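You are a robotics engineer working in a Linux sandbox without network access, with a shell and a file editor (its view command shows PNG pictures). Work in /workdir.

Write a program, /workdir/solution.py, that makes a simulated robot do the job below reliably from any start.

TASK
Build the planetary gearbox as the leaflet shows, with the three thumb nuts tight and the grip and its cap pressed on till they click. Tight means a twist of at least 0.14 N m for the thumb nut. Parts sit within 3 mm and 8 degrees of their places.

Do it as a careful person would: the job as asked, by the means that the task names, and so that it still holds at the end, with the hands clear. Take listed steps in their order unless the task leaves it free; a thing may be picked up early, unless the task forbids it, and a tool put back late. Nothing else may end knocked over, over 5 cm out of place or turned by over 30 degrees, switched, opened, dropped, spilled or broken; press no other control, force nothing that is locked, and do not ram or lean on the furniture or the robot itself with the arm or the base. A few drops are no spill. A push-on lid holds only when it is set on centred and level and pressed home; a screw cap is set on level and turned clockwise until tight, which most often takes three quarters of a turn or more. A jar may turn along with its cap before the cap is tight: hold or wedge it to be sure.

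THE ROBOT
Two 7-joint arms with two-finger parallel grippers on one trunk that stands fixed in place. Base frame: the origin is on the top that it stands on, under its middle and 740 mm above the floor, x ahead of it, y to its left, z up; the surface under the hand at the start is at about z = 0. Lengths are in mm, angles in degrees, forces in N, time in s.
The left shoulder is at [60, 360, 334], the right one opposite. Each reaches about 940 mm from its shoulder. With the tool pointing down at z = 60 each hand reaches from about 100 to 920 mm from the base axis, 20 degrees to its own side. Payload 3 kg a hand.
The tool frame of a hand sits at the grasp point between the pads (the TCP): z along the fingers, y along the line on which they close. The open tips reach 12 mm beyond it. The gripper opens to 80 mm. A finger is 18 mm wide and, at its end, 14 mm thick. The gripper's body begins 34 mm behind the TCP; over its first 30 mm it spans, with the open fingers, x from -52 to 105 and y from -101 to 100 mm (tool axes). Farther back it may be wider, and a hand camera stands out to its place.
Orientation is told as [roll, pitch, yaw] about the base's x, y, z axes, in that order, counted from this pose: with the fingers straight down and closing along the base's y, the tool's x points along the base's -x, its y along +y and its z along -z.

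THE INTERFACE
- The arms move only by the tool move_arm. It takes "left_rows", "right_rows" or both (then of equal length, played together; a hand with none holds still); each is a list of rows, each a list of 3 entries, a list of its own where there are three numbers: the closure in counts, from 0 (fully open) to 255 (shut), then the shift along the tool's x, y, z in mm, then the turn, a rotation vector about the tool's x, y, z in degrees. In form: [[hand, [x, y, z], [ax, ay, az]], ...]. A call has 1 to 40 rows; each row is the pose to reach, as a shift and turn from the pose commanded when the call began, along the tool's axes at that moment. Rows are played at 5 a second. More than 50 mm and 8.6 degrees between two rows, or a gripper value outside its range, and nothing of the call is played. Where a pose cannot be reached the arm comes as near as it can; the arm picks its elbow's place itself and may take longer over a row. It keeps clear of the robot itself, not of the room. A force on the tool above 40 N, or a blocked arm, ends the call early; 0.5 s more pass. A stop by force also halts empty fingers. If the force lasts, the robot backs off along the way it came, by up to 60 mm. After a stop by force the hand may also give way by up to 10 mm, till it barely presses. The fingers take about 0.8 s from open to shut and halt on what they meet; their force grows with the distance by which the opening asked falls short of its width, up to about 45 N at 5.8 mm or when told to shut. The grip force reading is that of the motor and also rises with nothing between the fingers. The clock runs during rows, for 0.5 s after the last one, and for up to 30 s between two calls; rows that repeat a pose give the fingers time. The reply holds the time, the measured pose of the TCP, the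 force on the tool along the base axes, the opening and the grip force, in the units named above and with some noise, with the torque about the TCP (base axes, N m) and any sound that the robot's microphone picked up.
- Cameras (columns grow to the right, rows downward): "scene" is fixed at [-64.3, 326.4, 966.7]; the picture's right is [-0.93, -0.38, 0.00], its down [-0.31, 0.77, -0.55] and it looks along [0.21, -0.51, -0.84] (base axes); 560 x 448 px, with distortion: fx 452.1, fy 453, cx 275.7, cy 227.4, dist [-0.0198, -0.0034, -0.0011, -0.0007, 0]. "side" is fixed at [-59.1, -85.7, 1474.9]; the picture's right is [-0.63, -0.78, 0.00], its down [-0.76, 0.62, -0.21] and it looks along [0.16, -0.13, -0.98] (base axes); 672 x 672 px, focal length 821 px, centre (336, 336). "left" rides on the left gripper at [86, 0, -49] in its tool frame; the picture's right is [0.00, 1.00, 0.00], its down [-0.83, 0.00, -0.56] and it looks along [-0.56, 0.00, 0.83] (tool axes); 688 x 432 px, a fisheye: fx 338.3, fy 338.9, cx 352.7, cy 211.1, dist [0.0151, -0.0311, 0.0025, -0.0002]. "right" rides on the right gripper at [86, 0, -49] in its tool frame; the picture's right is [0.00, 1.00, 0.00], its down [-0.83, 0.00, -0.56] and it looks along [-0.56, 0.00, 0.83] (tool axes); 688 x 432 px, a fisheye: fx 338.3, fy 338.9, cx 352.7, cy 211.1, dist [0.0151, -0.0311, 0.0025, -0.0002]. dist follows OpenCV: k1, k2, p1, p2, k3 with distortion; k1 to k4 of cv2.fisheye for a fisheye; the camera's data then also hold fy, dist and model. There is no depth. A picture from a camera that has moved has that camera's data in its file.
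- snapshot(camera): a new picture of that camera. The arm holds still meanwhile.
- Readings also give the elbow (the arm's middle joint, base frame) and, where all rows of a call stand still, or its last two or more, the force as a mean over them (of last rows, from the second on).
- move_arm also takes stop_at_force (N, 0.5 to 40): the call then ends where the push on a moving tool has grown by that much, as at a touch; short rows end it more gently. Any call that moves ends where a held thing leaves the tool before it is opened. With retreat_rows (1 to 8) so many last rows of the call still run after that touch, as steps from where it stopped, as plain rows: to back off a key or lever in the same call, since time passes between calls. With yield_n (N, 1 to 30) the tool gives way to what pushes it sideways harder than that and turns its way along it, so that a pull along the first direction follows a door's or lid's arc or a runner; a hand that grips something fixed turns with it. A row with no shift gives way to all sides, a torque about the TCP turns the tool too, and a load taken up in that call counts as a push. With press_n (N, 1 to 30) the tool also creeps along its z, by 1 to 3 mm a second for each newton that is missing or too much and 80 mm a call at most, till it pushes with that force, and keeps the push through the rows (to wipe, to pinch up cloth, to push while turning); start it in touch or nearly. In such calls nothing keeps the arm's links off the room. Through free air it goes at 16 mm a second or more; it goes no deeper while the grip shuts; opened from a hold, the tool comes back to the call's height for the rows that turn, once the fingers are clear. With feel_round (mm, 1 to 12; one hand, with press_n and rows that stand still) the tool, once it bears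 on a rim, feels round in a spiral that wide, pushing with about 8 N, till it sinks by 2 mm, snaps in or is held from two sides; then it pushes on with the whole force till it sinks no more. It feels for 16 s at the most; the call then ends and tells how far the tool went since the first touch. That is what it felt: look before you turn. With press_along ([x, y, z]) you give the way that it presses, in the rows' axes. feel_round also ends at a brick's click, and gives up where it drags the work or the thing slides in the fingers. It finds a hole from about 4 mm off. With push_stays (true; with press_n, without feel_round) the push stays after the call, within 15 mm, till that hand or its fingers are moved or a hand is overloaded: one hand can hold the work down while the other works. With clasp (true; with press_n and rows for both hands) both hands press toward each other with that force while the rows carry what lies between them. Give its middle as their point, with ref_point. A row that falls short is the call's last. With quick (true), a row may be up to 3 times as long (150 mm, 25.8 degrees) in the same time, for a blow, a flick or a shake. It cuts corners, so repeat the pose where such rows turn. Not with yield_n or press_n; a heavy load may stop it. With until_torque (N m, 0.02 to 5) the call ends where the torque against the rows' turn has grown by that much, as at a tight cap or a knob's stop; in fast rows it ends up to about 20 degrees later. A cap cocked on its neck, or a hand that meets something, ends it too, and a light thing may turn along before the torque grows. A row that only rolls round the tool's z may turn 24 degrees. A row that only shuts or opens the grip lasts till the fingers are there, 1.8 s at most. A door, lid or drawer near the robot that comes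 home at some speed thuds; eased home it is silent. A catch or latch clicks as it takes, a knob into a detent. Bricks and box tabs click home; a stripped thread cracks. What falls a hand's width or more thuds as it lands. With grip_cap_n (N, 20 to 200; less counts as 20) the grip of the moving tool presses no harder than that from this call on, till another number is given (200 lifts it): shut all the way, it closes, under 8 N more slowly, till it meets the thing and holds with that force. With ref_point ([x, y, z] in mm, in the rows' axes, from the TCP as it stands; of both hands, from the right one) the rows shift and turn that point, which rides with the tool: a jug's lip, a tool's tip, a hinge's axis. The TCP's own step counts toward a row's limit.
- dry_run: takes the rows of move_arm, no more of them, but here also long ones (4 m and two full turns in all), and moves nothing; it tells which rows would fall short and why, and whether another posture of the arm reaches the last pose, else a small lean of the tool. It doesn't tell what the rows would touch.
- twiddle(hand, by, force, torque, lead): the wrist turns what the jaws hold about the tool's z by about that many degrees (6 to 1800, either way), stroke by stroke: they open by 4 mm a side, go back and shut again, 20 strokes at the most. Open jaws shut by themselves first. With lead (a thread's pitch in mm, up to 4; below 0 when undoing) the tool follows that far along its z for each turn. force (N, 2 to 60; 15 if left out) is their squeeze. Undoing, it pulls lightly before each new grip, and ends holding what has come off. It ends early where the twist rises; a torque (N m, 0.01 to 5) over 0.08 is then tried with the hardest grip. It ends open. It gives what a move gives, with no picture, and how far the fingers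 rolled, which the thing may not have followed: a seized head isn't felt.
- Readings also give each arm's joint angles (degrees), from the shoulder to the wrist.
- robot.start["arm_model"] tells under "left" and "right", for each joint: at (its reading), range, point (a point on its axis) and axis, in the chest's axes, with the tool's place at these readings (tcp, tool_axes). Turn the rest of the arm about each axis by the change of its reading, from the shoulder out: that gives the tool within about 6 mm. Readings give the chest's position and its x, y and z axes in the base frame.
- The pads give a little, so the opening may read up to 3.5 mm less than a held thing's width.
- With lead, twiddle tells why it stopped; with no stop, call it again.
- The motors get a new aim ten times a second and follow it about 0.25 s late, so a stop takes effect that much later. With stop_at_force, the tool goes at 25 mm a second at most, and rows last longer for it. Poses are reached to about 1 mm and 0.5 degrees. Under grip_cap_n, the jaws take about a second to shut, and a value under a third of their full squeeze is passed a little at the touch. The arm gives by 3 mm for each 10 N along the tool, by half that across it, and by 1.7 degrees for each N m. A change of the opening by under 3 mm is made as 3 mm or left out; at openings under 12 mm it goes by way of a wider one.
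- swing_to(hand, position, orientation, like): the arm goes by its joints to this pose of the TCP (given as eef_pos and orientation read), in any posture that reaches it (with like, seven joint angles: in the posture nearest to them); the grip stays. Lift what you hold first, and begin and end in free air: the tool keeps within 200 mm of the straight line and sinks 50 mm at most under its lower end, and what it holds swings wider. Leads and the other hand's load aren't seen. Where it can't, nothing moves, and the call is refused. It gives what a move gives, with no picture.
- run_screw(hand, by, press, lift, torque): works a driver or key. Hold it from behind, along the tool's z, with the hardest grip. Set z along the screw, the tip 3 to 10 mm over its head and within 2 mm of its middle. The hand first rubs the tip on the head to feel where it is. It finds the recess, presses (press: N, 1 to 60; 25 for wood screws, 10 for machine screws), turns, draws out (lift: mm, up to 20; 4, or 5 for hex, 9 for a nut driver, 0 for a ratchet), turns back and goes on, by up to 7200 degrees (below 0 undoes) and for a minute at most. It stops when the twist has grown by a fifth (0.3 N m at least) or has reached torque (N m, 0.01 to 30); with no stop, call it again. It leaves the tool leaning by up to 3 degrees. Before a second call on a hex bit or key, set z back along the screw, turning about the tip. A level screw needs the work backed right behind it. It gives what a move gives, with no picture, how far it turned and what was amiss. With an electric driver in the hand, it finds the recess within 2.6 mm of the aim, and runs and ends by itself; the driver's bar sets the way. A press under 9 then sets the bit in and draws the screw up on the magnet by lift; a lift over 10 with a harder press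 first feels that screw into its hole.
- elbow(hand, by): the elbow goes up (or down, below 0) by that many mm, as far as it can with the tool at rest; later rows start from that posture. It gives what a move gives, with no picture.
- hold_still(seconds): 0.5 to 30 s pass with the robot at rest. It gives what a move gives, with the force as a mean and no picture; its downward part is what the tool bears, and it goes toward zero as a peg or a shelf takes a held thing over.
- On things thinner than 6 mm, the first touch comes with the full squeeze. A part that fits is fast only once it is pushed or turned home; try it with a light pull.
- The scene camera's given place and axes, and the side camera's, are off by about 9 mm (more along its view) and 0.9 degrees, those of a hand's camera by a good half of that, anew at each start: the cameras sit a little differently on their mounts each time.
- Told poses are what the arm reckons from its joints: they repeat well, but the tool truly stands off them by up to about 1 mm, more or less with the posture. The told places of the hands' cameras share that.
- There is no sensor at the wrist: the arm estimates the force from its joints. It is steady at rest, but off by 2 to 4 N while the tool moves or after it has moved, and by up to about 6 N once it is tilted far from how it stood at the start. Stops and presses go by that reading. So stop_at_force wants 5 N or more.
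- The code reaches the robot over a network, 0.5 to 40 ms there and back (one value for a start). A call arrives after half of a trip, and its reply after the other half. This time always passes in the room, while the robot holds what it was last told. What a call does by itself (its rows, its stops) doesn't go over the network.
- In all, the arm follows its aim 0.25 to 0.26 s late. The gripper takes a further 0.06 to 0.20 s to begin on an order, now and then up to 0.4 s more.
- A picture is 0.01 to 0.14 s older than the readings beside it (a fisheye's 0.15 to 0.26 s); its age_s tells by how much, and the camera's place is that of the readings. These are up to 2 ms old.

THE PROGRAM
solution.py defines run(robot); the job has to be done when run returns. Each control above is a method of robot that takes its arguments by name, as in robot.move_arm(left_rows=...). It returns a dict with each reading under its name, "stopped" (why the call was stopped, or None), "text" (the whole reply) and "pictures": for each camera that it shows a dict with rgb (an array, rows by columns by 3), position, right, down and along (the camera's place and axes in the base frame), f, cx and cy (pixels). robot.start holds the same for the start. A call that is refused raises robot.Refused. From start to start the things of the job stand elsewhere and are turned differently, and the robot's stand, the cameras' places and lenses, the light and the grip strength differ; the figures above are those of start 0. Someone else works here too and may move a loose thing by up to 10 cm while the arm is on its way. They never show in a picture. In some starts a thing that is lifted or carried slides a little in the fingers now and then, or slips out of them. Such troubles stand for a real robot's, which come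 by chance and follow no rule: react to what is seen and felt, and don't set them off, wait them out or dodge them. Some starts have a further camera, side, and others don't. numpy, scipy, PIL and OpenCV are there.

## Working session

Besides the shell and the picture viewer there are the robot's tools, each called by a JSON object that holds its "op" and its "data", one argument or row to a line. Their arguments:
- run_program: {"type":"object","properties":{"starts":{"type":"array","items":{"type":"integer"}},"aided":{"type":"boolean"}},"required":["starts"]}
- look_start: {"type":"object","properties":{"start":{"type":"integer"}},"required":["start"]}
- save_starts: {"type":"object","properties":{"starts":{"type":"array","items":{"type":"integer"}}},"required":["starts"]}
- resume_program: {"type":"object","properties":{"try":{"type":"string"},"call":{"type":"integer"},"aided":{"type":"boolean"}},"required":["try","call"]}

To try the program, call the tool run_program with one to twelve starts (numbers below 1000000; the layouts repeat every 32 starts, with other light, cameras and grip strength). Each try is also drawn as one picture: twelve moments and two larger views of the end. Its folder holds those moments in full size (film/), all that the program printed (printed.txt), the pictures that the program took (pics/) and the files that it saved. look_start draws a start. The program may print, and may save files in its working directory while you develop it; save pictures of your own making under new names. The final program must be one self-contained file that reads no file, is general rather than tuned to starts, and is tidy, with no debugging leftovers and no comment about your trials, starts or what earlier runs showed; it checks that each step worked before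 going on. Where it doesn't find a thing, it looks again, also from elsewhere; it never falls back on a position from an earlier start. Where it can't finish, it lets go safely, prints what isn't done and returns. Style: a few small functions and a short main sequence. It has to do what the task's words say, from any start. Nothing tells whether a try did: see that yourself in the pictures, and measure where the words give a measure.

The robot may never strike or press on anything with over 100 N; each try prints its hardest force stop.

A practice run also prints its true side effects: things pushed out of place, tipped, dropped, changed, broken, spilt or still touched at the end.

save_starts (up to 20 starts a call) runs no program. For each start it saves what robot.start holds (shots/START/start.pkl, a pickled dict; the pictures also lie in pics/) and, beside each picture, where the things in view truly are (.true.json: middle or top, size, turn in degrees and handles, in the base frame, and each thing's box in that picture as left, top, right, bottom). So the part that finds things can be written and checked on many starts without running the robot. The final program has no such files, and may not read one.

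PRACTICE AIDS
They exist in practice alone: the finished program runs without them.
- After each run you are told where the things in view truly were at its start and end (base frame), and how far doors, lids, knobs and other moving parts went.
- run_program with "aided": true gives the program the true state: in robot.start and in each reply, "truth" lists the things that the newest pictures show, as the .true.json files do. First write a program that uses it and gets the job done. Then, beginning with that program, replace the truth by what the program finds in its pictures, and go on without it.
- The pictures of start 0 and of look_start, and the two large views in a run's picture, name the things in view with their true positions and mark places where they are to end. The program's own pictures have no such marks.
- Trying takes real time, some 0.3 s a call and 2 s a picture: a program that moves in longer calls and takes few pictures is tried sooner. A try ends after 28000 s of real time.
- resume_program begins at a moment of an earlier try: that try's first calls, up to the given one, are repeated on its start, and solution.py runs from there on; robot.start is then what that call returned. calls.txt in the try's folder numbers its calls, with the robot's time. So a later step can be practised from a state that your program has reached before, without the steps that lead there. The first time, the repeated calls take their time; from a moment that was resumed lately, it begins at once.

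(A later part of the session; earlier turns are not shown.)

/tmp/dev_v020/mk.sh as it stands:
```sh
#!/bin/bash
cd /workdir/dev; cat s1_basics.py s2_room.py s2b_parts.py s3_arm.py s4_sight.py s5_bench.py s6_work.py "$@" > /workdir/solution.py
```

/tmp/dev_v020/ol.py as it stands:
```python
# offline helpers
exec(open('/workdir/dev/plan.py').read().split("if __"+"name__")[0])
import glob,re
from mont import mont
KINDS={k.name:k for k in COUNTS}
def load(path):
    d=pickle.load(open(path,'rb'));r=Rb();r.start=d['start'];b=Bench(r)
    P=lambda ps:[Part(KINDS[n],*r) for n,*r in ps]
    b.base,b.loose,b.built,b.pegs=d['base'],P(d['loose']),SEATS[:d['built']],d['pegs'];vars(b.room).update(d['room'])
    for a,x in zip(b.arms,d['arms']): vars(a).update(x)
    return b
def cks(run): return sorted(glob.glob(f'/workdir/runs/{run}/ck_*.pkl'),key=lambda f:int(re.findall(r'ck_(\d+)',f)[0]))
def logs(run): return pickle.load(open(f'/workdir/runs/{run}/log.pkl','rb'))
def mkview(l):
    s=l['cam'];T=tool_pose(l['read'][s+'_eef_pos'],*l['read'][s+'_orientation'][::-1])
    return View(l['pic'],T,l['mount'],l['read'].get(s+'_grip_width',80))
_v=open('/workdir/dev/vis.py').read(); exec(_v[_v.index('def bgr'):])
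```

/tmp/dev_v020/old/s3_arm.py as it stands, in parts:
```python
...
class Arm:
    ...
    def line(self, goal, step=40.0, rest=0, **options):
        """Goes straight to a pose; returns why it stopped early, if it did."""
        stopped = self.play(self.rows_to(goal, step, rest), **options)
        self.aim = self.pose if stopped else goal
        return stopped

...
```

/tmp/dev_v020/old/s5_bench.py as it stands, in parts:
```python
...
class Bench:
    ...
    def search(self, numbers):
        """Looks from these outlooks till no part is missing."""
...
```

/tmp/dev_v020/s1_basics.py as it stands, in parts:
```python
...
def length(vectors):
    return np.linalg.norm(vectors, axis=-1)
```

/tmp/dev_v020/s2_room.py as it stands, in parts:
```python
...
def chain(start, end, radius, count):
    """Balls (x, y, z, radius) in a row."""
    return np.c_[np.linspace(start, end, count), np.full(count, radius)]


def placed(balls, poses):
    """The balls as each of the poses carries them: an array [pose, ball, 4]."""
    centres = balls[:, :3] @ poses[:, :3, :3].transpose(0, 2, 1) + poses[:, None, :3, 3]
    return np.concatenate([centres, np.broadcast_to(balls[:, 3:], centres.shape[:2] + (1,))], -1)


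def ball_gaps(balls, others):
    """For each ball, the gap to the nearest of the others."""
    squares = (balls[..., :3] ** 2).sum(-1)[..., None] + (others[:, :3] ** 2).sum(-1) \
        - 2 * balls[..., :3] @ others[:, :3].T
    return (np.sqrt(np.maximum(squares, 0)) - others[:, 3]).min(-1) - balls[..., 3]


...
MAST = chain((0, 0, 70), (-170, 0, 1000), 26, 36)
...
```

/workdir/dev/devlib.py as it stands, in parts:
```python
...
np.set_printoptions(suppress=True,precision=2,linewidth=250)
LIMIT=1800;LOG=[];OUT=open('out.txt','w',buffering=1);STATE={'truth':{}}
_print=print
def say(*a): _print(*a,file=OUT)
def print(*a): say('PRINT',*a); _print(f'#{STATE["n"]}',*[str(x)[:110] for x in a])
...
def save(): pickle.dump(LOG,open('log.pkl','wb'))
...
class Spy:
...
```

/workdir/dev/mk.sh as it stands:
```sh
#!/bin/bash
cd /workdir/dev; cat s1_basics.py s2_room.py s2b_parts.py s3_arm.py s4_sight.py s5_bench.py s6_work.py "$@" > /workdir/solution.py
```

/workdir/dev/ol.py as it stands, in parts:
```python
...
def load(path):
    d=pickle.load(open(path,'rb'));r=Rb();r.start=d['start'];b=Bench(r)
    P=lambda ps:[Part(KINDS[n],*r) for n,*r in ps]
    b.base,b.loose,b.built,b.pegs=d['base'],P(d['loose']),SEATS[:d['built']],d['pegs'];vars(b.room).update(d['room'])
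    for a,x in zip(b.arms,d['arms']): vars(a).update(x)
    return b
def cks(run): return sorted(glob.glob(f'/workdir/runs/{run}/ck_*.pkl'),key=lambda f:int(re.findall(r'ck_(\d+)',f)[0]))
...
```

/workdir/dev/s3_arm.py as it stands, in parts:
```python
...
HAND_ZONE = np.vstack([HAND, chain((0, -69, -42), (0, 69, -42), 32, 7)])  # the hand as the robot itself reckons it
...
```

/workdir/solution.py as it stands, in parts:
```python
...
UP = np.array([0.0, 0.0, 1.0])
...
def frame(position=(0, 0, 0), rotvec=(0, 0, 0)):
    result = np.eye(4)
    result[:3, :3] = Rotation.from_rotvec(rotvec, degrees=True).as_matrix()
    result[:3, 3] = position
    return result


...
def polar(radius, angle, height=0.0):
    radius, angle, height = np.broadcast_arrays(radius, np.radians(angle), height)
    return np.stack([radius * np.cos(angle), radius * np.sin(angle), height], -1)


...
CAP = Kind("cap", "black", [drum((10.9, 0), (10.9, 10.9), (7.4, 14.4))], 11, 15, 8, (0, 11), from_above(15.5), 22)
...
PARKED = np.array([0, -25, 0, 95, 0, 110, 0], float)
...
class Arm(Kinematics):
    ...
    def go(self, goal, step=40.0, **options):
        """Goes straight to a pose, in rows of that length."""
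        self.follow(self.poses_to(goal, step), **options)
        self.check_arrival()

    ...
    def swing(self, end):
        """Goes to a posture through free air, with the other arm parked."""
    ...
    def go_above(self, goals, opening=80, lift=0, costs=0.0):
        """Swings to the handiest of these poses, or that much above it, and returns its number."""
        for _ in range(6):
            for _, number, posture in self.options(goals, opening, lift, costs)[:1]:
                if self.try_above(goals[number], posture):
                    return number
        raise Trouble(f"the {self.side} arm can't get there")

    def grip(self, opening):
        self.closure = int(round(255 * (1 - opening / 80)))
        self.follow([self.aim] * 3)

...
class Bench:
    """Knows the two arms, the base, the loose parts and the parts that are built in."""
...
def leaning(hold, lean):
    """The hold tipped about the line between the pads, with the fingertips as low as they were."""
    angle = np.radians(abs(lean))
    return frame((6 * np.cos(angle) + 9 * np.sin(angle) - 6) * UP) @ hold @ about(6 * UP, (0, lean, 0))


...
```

```bash
cd /workdir/dev; cat ../runs/026_start159/out.txt | grep -v '^#' | head -20; cat > t34.py <<'E'
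exec(open('/workdir/dev/ol.py').read())
import collections
b=load(cks('021_start159')[-1])
R=pickle.load(open('/workdir/runs/026_start159/probe.pkl','rb'))
D=[];C=collections.Counter()
for r in R:
    m=re.search(r'\(row (\d+): (.*?); short by ([\d.]+) mm and ([\d.]+)',r['txt'])
    C[(r['side'],r['foot'],m and (m[1]=='1',m[2][:22]))]+=1
    if m and int(m[1])>2 and 'body' in m[2]:
        k=int(m[1])-1;g=r['G'][k].astype(float);d=r['G'][k-1][:3,3]-g[:3,3];g[:3,3]+=d/length(d)*float(m[3])
        r['g']=g;r['short']=float(m[3]);D.append(r)
for k in sorted(C,key=str):print(k,C[k])
print(collections.Counter(r['short'] for r in D))
pickle.dump(D,open('guard.pkl','wb'))
G=np.array([r['g'] for r in D]);gap=ball_gaps(placed(HAND_ZONE,G),b.room.zones).min(1)
print(np.percentile(gap,[0,5,25,50,75,95,100]))
E
python3 t34.py
```

```text
right right -100 110 50.304144859313965
right right -50 220 100.37089562416077
right right 0 330 161.17769193649292
right right 50 440 236.09095764160156
skip right right 100
right left -50 550 340.16791677474976
skip right left -100
left right 50 660 427.57106924057007
skip left right 100
left left -100 770 543.9208886623383
left left -50 880 615.4927160739899
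left left 0 990 686.4146502017975
left left 50 1100 751.9272503852844
skip left left 100
('left', 'left', (False, 'joint 1, 2, 4 at its e')) 1
('left', 'left', (False, 'joint 1, 4 at its end ')) 5
('left', 'left', (False, 'joint 2, 4 at its end ')) 40
('left', 'left', (False, 'joint 4 at its end (1 ')) 17
('left', 'left', (False, 'the arm would meet the')) 295
('left', 'left', (True, 'the arm would meet the')) 76
('left', 'left', None) 6
('left', 'right', (False, 'the arm would meet the')) 105
('left', 'right', (True, 'joint 5 at its end (1 ')) 2
('left', 'right', (True, 'the arm is stretched')) 1
('left', 'right', (True, 'the arm would meet the')) 2
('right', 'left', (False, 'the arm would meet the')) 103
('right', 'left', (True, 'joint 5 at its end (1 ')) 5
('right', 'left', (True, 'the arm would meet the')) 2
('right', 'right', (False, 'joint 1, 4 at its end ')) 3
('right', 'right', (False, 'joint 2, 4 at its end ')) 52
('right', 'right', (False, 'joint 4 at its end (1 ')) 37
('right', 'right', (False, 'the arm would meet the')) 334
('right', 'right', None) 14
Counter({4.0: 317, 5.0: 304, 3.0: 178})
[-12.   -1.2   4.6  10.1  17.2  27.2  49.4]
```

```bash
cd /workdir/dev; cat > t35.py <<'E'
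exec(open('/workdir/dev/ol.py').read())
b=load(cks('021_start159')[-1])
D=pickle.load(open('guard.pkl','rb'))
G=np.array([r['g'] for r in D]);gap=ball_gaps(placed(HAND_ZONE,G),b.room.zones).min(1)
W,H=1300,700;im=np.full((H,W,3),255,np.uint8)
cols={('right','right'):(0,0,255),('left','left'):(255,0,0),('right','left'):(0,160,0),('left','right'):(0,160,200)}
for i,(name,lo,hi) in enumerate((('z',0,110),('lean',20,60),('dyaw',-50,50),('phi',-130,130))):
    ox,oy=(i%2)*650,(i//2)*350
    cv2.putText(im,name,(ox+10,oy+20),0,0.6,(0,0,0))
    for g in (0,20,40): cv2.line(im,(ox+20,oy+280-g*5),(ox+630,oy+280-g*5),(200,200,200))
    for r,g in zip(D,gap): cv2.circle(im,(int(ox+25+600*(r[name]-lo)/(hi-lo)),int(oy+280-g*5)),2,cols[r['side'],r['foot']],-1)
cv2.imwrite('/tmp/g.png',im)
E
python3 t35.py
```

```text
(no output)
```

View /tmp/g.png

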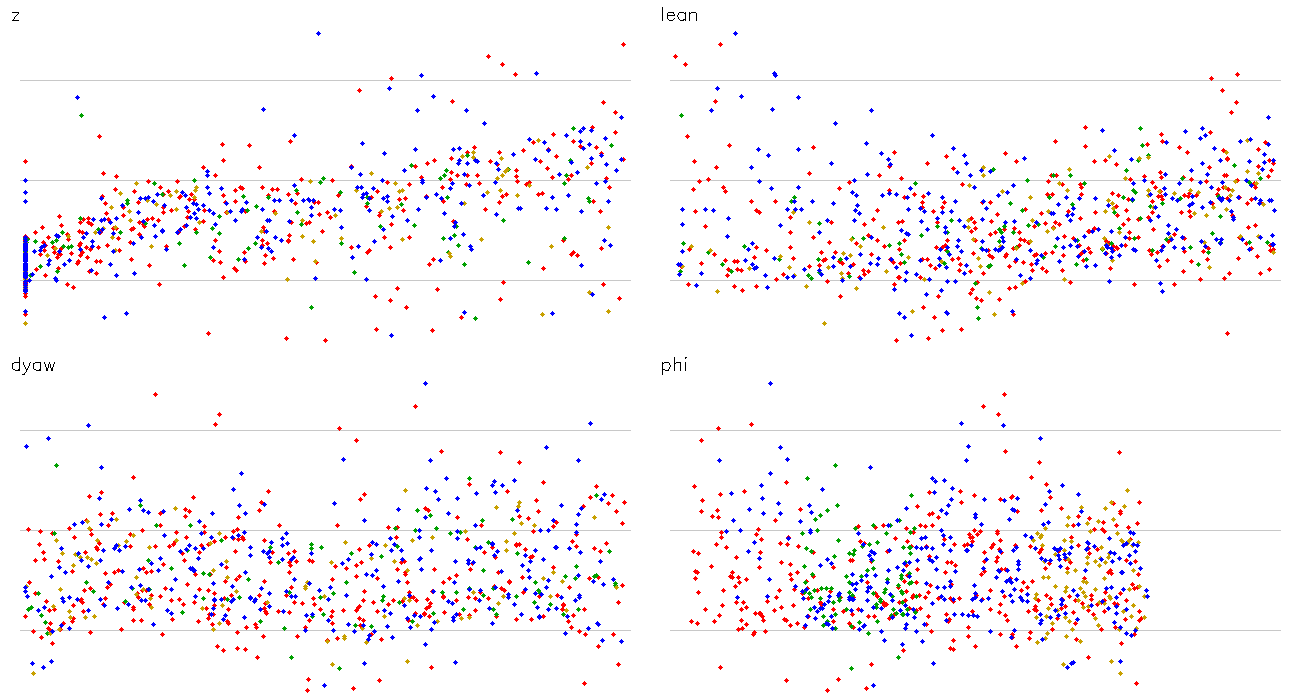

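```bash
cd /workdir/dev; cat > t36.py <<'E'
exec(open('/workdir/dev/ol.py').read())
b=load(cks('021_start159')[-1])
D=pickle.load(open('guard.pkl','rb'))
G=np.array([r['g'] for r in D]);sy=np.array([-360 if r['foot']=='right' else 360 for r in D])
G[:,:2,3]-=np.c_[np.full(len(D),60),sy]
def model(p):
    x1,z1,r1,x2,z2,r2,yo,rc,zc, hx,hz,hl,hr, cx,cz,cr, fy,fz,fr, ky,kz,kr=p
    Z=np.vstack([np.linspace((x1,yo,z1,r1),(x2,yo,z2,r2),5),chain((0,0,zc),(0,0,300),rc,8)])
    Hd=np.vstack([chain((hx,-hl,hz),(hx,hl,hz),hr,13),(cx,0,cz,cr),(0,fy,fz,fr),(0,-fy,fz,fr),(0,ky,kz,kr),(0,-ky,kz,kr)])
    return Hd,Z
p0=np.array([8,80,95,-66,38,95,0,72,132, 0,-42,69,32, 94,-60,22, 47,3,14, 55,-22,16],float)
def gaps(p):
    Hd,Z=model(p);return ball_gaps(placed(Hd,G),Z)
sol=least_squares(lambda p:np.r_[gaps(p).min(1),(p-p0)/12],p0,loss='cauchy',f_scale=1.0)
print(sol.x);g=gaps(sol.x);print(np.percentile(g.min(1),[0,5,25,50,75,95,100]));print(np.bincount(g.argmin(1)))
gap=g.min(1)
W,H=1300,700;im=np.full((H,W,3),255,np.uint8)
cols={('right','right'):(0,0,255),('left','left'):(255,0,0),('right','left'):(0,160,0),('left','right'):(0,160,200)}
for i,(name,lo,hi) in enumerate((('z',0,110),('lean',20,60),('dyaw',-50,50),('phi',-130,130))):
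    ox,oy=(i%2)*650,(i//2)*350
    cv2.putText(im,name,(ox+10,oy+20),0,0.6,(0,0,0))
    for g in (-10,0,10,20): cv2.line(im,(ox+20,oy+240-g*8),(ox+630,oy+240-g*8),(200,200,200))
    for r,g in zip(D,gap): cv2.circle(im,(int(ox+25+600*(r[name]-lo)/(hi-lo)),int(oy+240-g*8)),2,cols[r['side'],r['foot']],-1)
cv2.imwrite('/tmp/g.png',im)
E
python3 t36.py
```

```text
[  0.   88.7 101.7 -65.5  65.9  93.    0.1  74.  134.7   3.7 -33.   62.2  29.4  83.1 -60.6  26.   49.1   0.4  18.6  55.  -22.   16. ]
[-16.2 -11.4  -3.7  -0.2   2.8  12.9  48.9]
[ 41   0   0   0   0   0   0   0   0   0   0   0  19 419 150 170]
```

View /tmp/g.png

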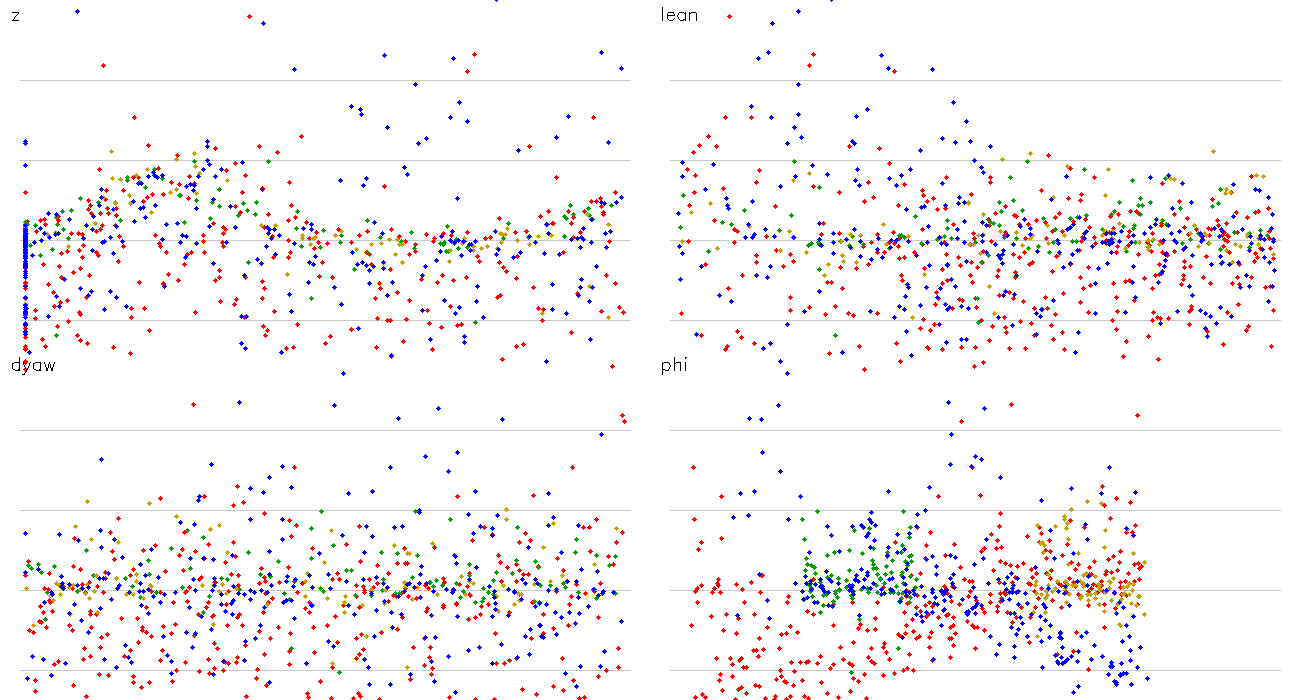

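```bash
cd /workdir/dev; cat > t36.py <<'E'
exec(open('/workdir/dev/ol.py').read())
b=load(cks('021_start159')[-1]);print(b.arms[0].shoulder,b.arms[1].shoulder,b.arms[0].axes[0],b.arms[1].axes[0])
D=pickle.load(open('guard.pkl','rb'))
G=np.array([r['g'] for r in D]);sy=np.array([-1 if r['foot']=='right' else 1 for r in D])
G[:,:2,3]-=np.c_[np.full(len(D),60),360*sy]
M=np.diag([1,-1,1,1.]);G[sy>0]=M@G[sy>0]@M
def model(p):
    Z=np.vstack([np.linspace(p[0:4],p[4:8],5),np.linspace(p[8:12],p[12:16],6)])
    hx,hz,hl,hr, cx,cz,cr, fx,fy,fz,fr, kx,ky,kz,kr=p[16:]
    Hd=np.vstack([chain((hx,-hl,hz),(hx,hl,hz),hr,13),(cx,0,cz,cr),(fx,fy,fz,fr),(fx,-fy,fz,fr),(kx,ky,kz,kr),(kx,-ky,kz,kr)])
    return Hd,Z
p0=np.array([8,6,80,95,-66,6,38,95, 0,0,132,72,0,0,300,72,  0,-42,69,32, 94,-60,22, 0,47,3,14, 0,55,-22,16],float)
def gaps(p):
    Hd,Z=model(p);return ball_gaps(placed(Hd,G),Z)
best=None;rng=np.random.default_rng(0)
for t in range(8):
    sol=least_squares(lambda p:np.r_[gaps(p).min(1),(p-p0)/15],p0+rng.normal(0,6,len(p0))*(t>0),loss='cauchy',f_scale=1.0,max_nfev=60)
    print(sol.cost)
    if best is None or sol.cost<best.cost: best=sol
sol=best
print(sol.x[:16].reshape(4,4),sol.x[16:]);g=gaps(sol.x);print(np.percentile(g.min(1),[0,5,25,50,75,95,100]));print(np.bincount(g.argmin(1)))
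gap=g.min(1)
W,H=1300,700;im=np.full((H,W,3),255,np.uint8)
cols={('right','right'):(0,0,255),('left','left'):(255,0,0),('right','left'):(0,160,0),('left','right'):(0,160,200)}
for i,(name,lo,hi) in enumerate((('z',0,110),('lean',20,60),('dyaw',-50,50),('phi',-130,130))):
    ox,oy=(i%2)*650,(i//2)*350
    cv2.putText(im,name,(ox+10,oy+20),0,0.6,(0,0,0))
    for g in (-10,0,10,20): cv2.line(im,(ox+20,oy+240-g*8),(ox+630,oy+240-g*8),(200,200,200))
    for r,g,s in zip(D,gap,sy): cv2.circle(im,(int(ox+25+600*(r[name]*(-s if i>1 else 1)-lo)/(hi-lo)),int(oy+240-g*8)),2,cols[r['side'],r['foot']],-1)
cv2.imwrite('/tmp/g.png',im)
E
python3 t36.py
```

```text
[  59.8 -360.1  333.9] [ 59.8 359.9 333.9] [0. 0. 1.] [ 0.  0. -1.]
574.4690962898738
580.8684310687265
666.9030394492611
573.7693383788508
721.4313259860282
742.7930247799443
739.810962917925
726.8463830912938
[[  5.3   6.6  78.   99.8]
 [-71.5  -1.7  64.6  94.7]
 [  6.3   6.2 127.8  98.8]
 [-21.1 -36.5 295.8  56.5]] [ -2.4 -49.3  78.   24.9  83.6 -68.3  21.8  -8.7  46.7  -9.3  26.1  -0.9  59.7 -20.2  18. ]
[-23.8  -5.4  -0.9   0.    1.2  11.4  53. ]
[ 10   0   0   0   0   0   0   0   0   0   0   0   4 452 144 185   4]
```

View /tmp/g.png

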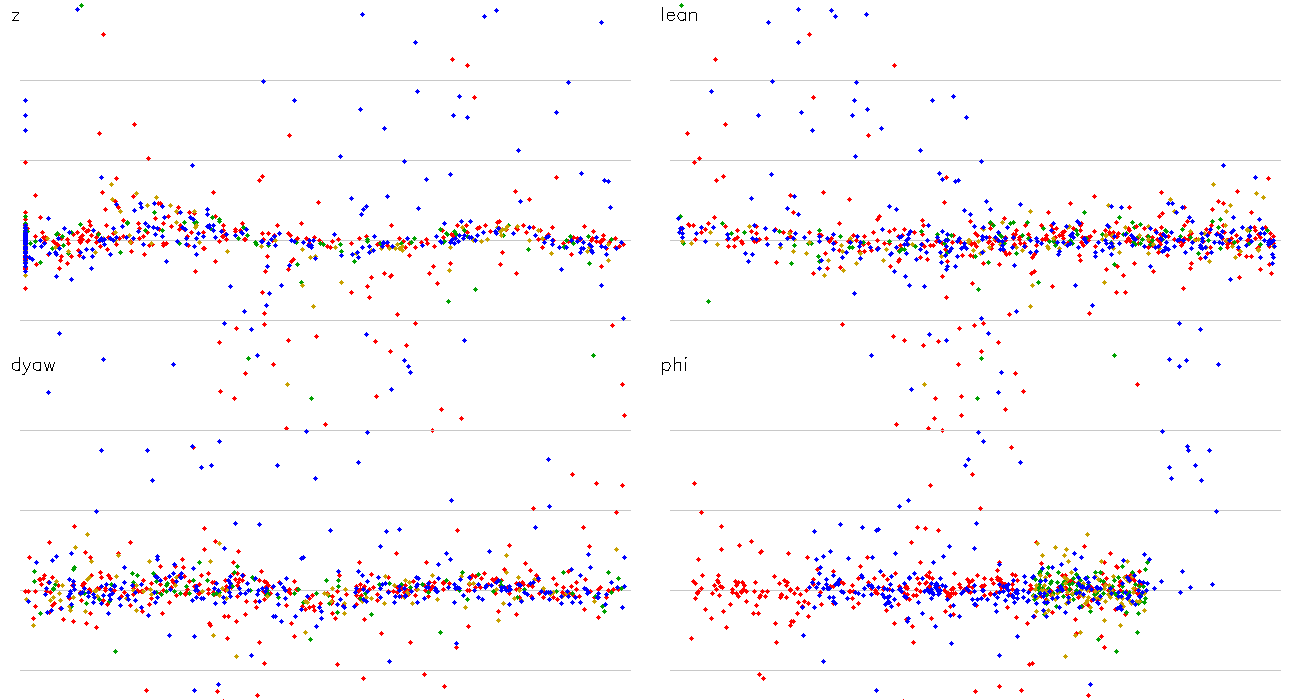

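```bash
cd /workdir/dev
cat > e19.py <<'E'
def rel(a,g):
    c=np.linalg.inv(a.aim)@g;return [a.closure,c[:3,3].tolist(),Rotation.from_matrix(c[:3,:3]).as_rotvec(degrees=True).tolist()]
def run(robot):
    b=Bench(Spy(robot));b.room.wall=650;b.room.leaflet=frame((480,-6,0));b.room.leaflet_reach=600
    b.room.drums=np.array([[0,0,2000,70.]])
    for a in b.arms: a.go(frame((-30,0,70))@a.aim);a.swing(PARKED);a.grip(80)
    res=[];t0=time.time();rng=np.random.default_rng(5);R,L=b.arms
    jobs=[(L,'right',50,lean,turn) for lean,turn in ((50,0),(10,0),(-20,180),(0,90),(0,-90))]+[(R,'right',p,50,0) for p in (0,100)]+[(R,'mast',p,l,t) for p,l,t in ((-50,0,180),(-50,45,0),(-60,50,150),(-40,0,90))]
    for a,foot,phi,lean0,turn in jobs:
        c=np.r_[R.shoulder[:2],0]*(foot=='right')
        b.room.drums=np.array([[0,0,2000,50.]]);r0=250 if turn!=150 else 340
        try: a.go_above([frame(c+polar(r,phi,110),(phi+turn+y)*UP)@leaning(CAP.holds[0],lean0) for y in (0,20,-20,40,-40) for r in (r0,r0+30)])
        except Trouble: say('skip',a.side,foot,phi,lean0,turn);continue
        b.room.drums=np.array([[0,0,1,1.]])
        for opening in (34,80):
            a.grip(opening)
            for k in range(40):
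                lean,dyaw,p,z=lean0+rng.uniform(-17,10),turn+rng.uniform(-45,45)*(0.4 if turn==150 else 1),phi+rng.uniform(-25,25),rng.uniform(0,110)*(rng.random()<0.7)
                far,near=(r0,90) if foot=='right' else (r0,50) if turn!=150 else (r0,180)
                G=[frame(c+polar(r,p,z),(p+dyaw)*UP)@leaning(CAP.holds[0],lean) for r in np.linspace(far,near,40)]
                txt=robot.dry_run(**{a.side+'_rows':[rel(a,g) for g in G]})['text']
                res.append(dict(side=a.side,foot=foot,phi=p,z=z,dyaw=dyaw,lean=lean,G=np.array(G,np.float32),txt=txt,q=a.posture,opening=opening))
        say(a.side,foot,phi,len(res),time.time()-t0);pickle.dump(res,open('probe.pkl','wb'))
E
./mk.sh devlib.py e19.py; sed -i 's/^LIMIT=1800/LIMIT=9000/' ../solution.py
```

```text
(no output)
```

{"op": "run_program", "data": {
  "starts": [159]
}}

```text
start 159: the program ran to its end; ended at 95 s after 861 calls; force stops 0; side effects: none; picture: runs/027_start159/film.png
truly, at the start (base frame, mm): skate bearing middle [219.0, -217.0, 19.0], turned -92.0 degrees; skate bearing middle [218.0, -253.0, 19.0], turned -92.0 degrees; skate bearing middle [217.0, -289.0, 19.0], turned -92.0 degrees; skate bearing middle [215.0, -325.0, 19.0], turned -92.0 degrees; sun gear middle [314.0, -159.0, 23.0], turned -161.0 degrees; planet gear middle [117.0, -107.0, 12.0], turned -107.0 degrees; planet gear middle [300.0, -254.0, 12.0], turned 117.0 degrees; planet gear middle [275.0, -436.0, 12.0], turned -38.0 degrees; ring gear middle [252.0, 179.0, 8.0], turned 71.0 degrees; three-armed bridge middle [311.0, 439.0, 13.0], turned -7.0 degrees; thumb nut middle [276.0, 313.0, 7.0], turned 51.0 degrees; thumb nut middle [119.0, 239.0, 7.0], turned 123.0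 degrees; thumb nut middle [453.0, 235.0, 7.0], turned -100.0 degrees; hand grip middle [433.0, -39.0, 18.0], turned 89.0 degrees; centre cap middle [18.0, -256.0, 8.0], turned 120.0 degrees; printed pot middle [610.0, -470.0, 35.0], turned -90.0 degrees
truly, at the end (base frame, mm): skate bearing middle [219.0, -217.0, 19.0], turned -92.0 degrees; skate bearing middle [218.0, -253.0, 19.0], turned -92.0 degrees; skate bearing middle [217.0, -289.0, 19.0], turned -92.0 degrees; skate bearing middle [215.0, -325.0, 19.0], turned -92.0 degrees; sun gear middle [314.0, -159.0, 23.0], turned -161.0 degrees; planet gear middle [117.0, -107.0, 12.0], turned -107.0 degrees; planet gear middle [300.0, -254.0, 12.0], turned 117.0 degrees; planet gear middle [275.0, -436.0, 12.0], turned -38.0 degrees; ring gear middle [252.0, 179.0, 8.0], turned 71.0 degrees; three-armed bridge middle [311.0, 439.0, 13.0], turned -7.0 degrees; thumb nut middle [276.0, 313.0, 7.0], turned 51.0 degrees; thumb nut middle [119.0, 239.0, 7.0], turned 123.0 degrees; thumb nut middle [453.0, 235.0, 7.0], turned -100.0 degrees; hand grip middle [433.0, -39.0, 18.0], turned 89.0 degrees; centre cap middle [18.0, -256.0, 8.0], turned 120.0 degrees; bearing holder middle [217.0, -271.0, 10.0], turned -92.0 degrees
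```

```bash
cd /workdir/dev; grep -v '^#' ../runs/027_start159/out.txt | head -20; cat > t37.py <<'E'
exec(open('/workdir/dev/ol.py').read())
import collections
b=load(cks('021_start159')[-1])
D=pickle.load(open('guard.pkl','rb'))
for r in D: r['opening']=80
for r in pickle.load(open('/workdir/runs/027_start159/probe.pkl','rb')):
    m=re.search(r'\(row (\d+): (.*?); short by ([\d.]+) mm and ([\d.]+)',r['txt'])
    if m and int(m[1])>2 and 'body' in m[2]:
        k=int(m[1])-1;g=r['G'][k].astype(float);d=r['G'][k-1][:3,3]-g[:3,3];g[:3,3]+=d/length(d)*float(m[3])
        r['g']=g;D.append(r)
pickle.dump(D,open('guard2.pkl','wb'))
print(collections.Counter((r['foot'],r['opening']) for r in D))
Dm=[r for r in D if r['foot']=='mast'];D=[r for r in D if r['foot']!='mast']
G=np.array([r['g'] for r in D]);sy=np.array([-1 if r['foot']=='right' else 1 for r in D]);half=np.array([r['opening']/2 for r in D])
G[:,:2,3]-=np.c_[np.full(len(D),60),360*sy]
M=np.diag([1,-1,1,1.]);G[sy>0]=M@G[sy>0]@M
def model(p,h):
    Z=np.vstack([np.linspace(p[0:4],p[4:8],4),np.linspace(p[8:12],p[12:16],5)])
    hx,hz,hl,hr, cx,cz,cr, fy,fz,fr, ky,kz,kr, bx,bz,br, wr,wz=p[16:]
    Hd=np.vstack([chain((hx,-hl,hz),(hx,hl,hz),hr,7),(cx,0,cz,cr),(0,h+fy,fz,fr),(0,-h-fy,fz,fr),(0,h+ky,kz,kr),(0,-h-ky,kz,kr),(bx,0,bz,br),chain((0,0,wz),(0,0,-135),wr,3)])
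    return Hd,Z
p0=np.array([5,6,78,100,-70,0,64,95, 5,6,128,95,0,0,300,65,  0,-49,75,28, 84,-68,22, 7,0,22, 15,-20,22, -36,-54,20, 47,-230],float)
def gaps(p):
    out=np.zeros((len(G),16))
    for h in (17,40):
        Hd,Z=model(p,h);out[half==h]=ball_gaps(placed(Hd,G[half==h]),Z)
    return out
best=None;rng=np.random.default_rng(0)
for t in range(6):
    sol=least_squares(lambda p:np.r_[gaps(p).min(1),(p-p0)/12],p0+rng.normal(0,4,len(p0))*(t>0),loss='cauchy',f_scale=1.5,max_nfev=60)
    if best is None or sol.cost<best.cost: best=sol
sol=best
print(sol.x[:16].reshape(4,4),sol.x[16:]);g=gaps(sol.x);print(np.percentile(g.min(1),[0,5,25,50,75,95,100]));print(np.bincount(g.argmin(1)))
gap=g.min(1)
W,H=1300,700;im=np.full((H,W,3),255,np.uint8)
for i,(name,lo,hi) in enumerate((('z',0,110),('lean',-40,60),('dyaw',-140,230),('phi',-130,130))):
    ox,oy=(i%2)*650,(i//2)*350
    cv2.putText(im,name,(ox+10,oy+20),0,0.6,(0,0,0))
    for g in (-10,0,10,20): cv2.line(im,(ox+20,oy+240-g*8),(ox+630,oy+240-g*8),(200,200,200))
    for r,g,s in zip(D,gap,sy): cv2.circle(im,(int(ox+25+600*(r[name]*(-s if i>1 else 1)-lo)/(hi-lo)),int(oy+240-g*8)),2,(0,0,255) if r['opening']==80 else (255,0,0),-1)
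cv2.imwrite('/tmp/g.png',im)
Hd,_=model(sol.x,40)
for lo,hi,l0,l1 in((135,225,-20,12),(-45,45,20,60),(130,170,30,60),(45,135,-20,12)):
    S=[r for r in Dm if lo<=r['dyaw']<=hi and l0<=r['lean']<=l1]
    if S:
        g=np.array([ball_gaps(placed(model(sol.x,r['opening']/2)[0],r['g'][None]),MAST)[0] for r in S])
        print('mast',lo,hi,len(S),np.percentile(g.min(1),[0,10,25,50,75,90,100]),np.bincount(g.argmin(1)))
E
python3 t37.py
```

```text
left right 50 80 57.73991894721985
left right 50 160 118.13875031471252
left right 50 240 174.9604184627533
left right 50 320 247.17380142211914
left right 50 400 318.4828441143036
right right 0 480 377.24364161491394
skip right right 100 50 0
right mast -50 560 447.29534125328064
right mast -50 640 498.0386939048767
right mast -60 720 538.1363167762756
right mast -40 800 588.0245988368988
Counter({('right', 80): 628, ('left', 80): 375, ('right', 34): 203, ('mast', 34): 47, ('mast', 80): 46})
[[  6.    6.4  78.3  98.4]
 [-73.1  -1.1  66.4  94.4]
 [  6.    6.4 125.3  98. ]
 [-12.3 -52.3 317.   47.1]] [   0.7  -52.4   78.2   24.7   83.3  -70.1   24.2    2.7    0.4   13.7   10.3    1.4   13.1  -10.5  -68.2   47.    47.  -230. ]
[-25.8  -4.7  -1.    0.1   1.2   7.   56.2]
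[ 82   0   0   0   0   0  87 588  49  56 133 162  49]
mast 135 225 26 [-5.2 -1.6  3.3  7.1 10.1 11.2 24.1] [ 1  0  0  0  0  0  0  0  0  0  0  0 25]
mast -45 45 14 [-1.   0.6  3.3 18.  24.3 35.2 36.3] [ 0  0  0  0  0  0  0 13  0  1]
mast 45 135 53 [-5.9 -0.7  9.1 16.  23.1 35.7 64.5] [ 0  0  0  0  0  1 51  1]
```

View /tmp/g.png

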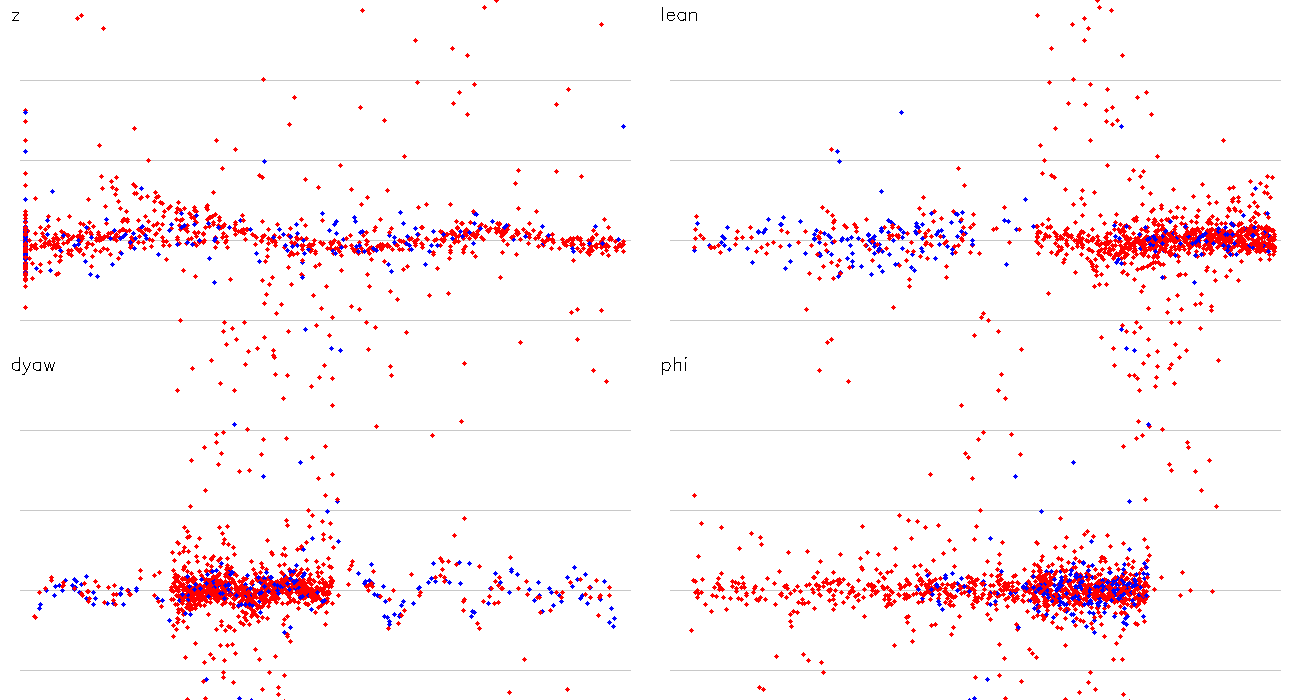

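```bash
cd /workdir/dev; cat > t38.py <<'E'
exec(open('/workdir/dev/ol.py').read())
D=pickle.load(open('guard2.pkl','rb'))
G=np.array([r['g'] for r in D]);half=np.array([r['opening']/2 for r in D]);left=np.array([r['foot']=='left' for r in D]);mast=np.array([r['foot']=='mast' for r in D])
M=np.diag([1,-1,1,1.]);G[left]=M@G[left]@M
R=sum([pickle.load(open(f'/workdir/runs/025_start{s}/probe.pkl','rb')) for s in (159,127)],[])+[r for r in pickle.load(open('/workdir/runs/023_start159/probe.pkl','rb')) if r['side']=='right']
R=[r for r in R if 'at its end' not in r['txt']]
C=np.array([r['g'] for r in R]);ok=np.array(['no clear' not in r['txt'] for r in R])
def model(p,h):
    x,y,z0,z1,r, bx,by,bz,br, cr,cz, mr, px0,px1,pz,pr, hz,hl,hr, cx,cz2,cr2, fy,fz,fr, bx2,bz2,br2, wr,wz=p
    Z=np.vstack([chain((x,y,z0),(x,y,z1),r,3),chain((bx,by,bz),(0.5*(x+bx),.5*(y+by),.5*(z0+bz)),br,2),chain((60,-360,cz),(60,-360,300),cr,4),chain((0,0,70),(-170,0,1000),mr,36)[:12],chain((px0,0,pz),(px1,0,pz),pr,5)])
    Hd=np.vstack([chain((0,-hl,hz),(0,hl,hz),hr,7),(cx,0,cz2,cr2),(0,h+fy,fz,fr),(0,-h-fy,fz,fr),(bx2,0,bz2,br2),chain((0,0,wz),(0,0,-135),wr,3)])
    return Hd,Z
p0=np.array([66,-354,78,125,98, -13,-360,66,94, 72,180, 26, -69,52,109,26, -52,78,25, 84,-70,24, 7,0,14, -10,-68,47, 44,-220],float)
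def gaps(p):
    out=np.zeros(len(G))
    for h in (17,40):
        Hd,Z=model(p,h);out[half==h]=ball_gaps(placed(Hd,G[half==h]),Z).min(1)
    return out
def cls(p):
    Hd,Z=model(p,40);return ball_gaps(placed(Hd,C),Z).min(1)
def res(p):
    c=cls(p);return np.r_[gaps(p)*np.where(mast,2,1),np.where(ok,np.minimum(c,0),np.maximum(c,0))*1.5,(p-p0)/10]
best=None;rng=np.random.default_rng(0)
for t in range(4):
    sol=least_squares(res,p0+rng.normal(0,3,len(p0))*(t>0),loss='cauchy',f_scale=2,max_nfev=40);print(sol.cost)
    if best is None or sol.cost<best.cost: best=sol
p=best.x;print(p);g=gaps(p);P=[0,2,10,25,50,75,90,98,100]
print('foot',np.percentile(g[~mast],P));print('mast',np.percentile(g[mast],P));c=cls(p)
print('ok',np.percentile(c[ok],P));print('no',np.percentile(c[~ok],P))
np.save('guardp.npy',p)
E
python3 t38.py
```

```text
2515.9882915858025
2538.6871099424748
2540.213693735183
2552.8102769791403
[  65.7 -353.7   69.7  128.9   96.1  -14.9 -360.8   72.5   93.6   70.1  180.8   23.8  -69.    15.7   92.    25.9  -57.7   72.2   32.1   85.4  -69.8   24.5    8.1    2.2   15.1  -17.9  -53.7   36.5
   37.2 -247.3]
foot [-23.9 -11.9  -2.8  -1.    0.    1.1   2.9  22.6  50.6]
mast [-15.8 -13.7  -7.6  -2.9   0.5   9.6  21.5  41.3  45. ]
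ok [-9.3 -1.7  0.7  2.2  5.8 10.2 14.  18.7 22.4]
no [-33.7 -24.7 -19.3 -14.4  -9.5  -4.6  -1.9   0.4   4.7]
```

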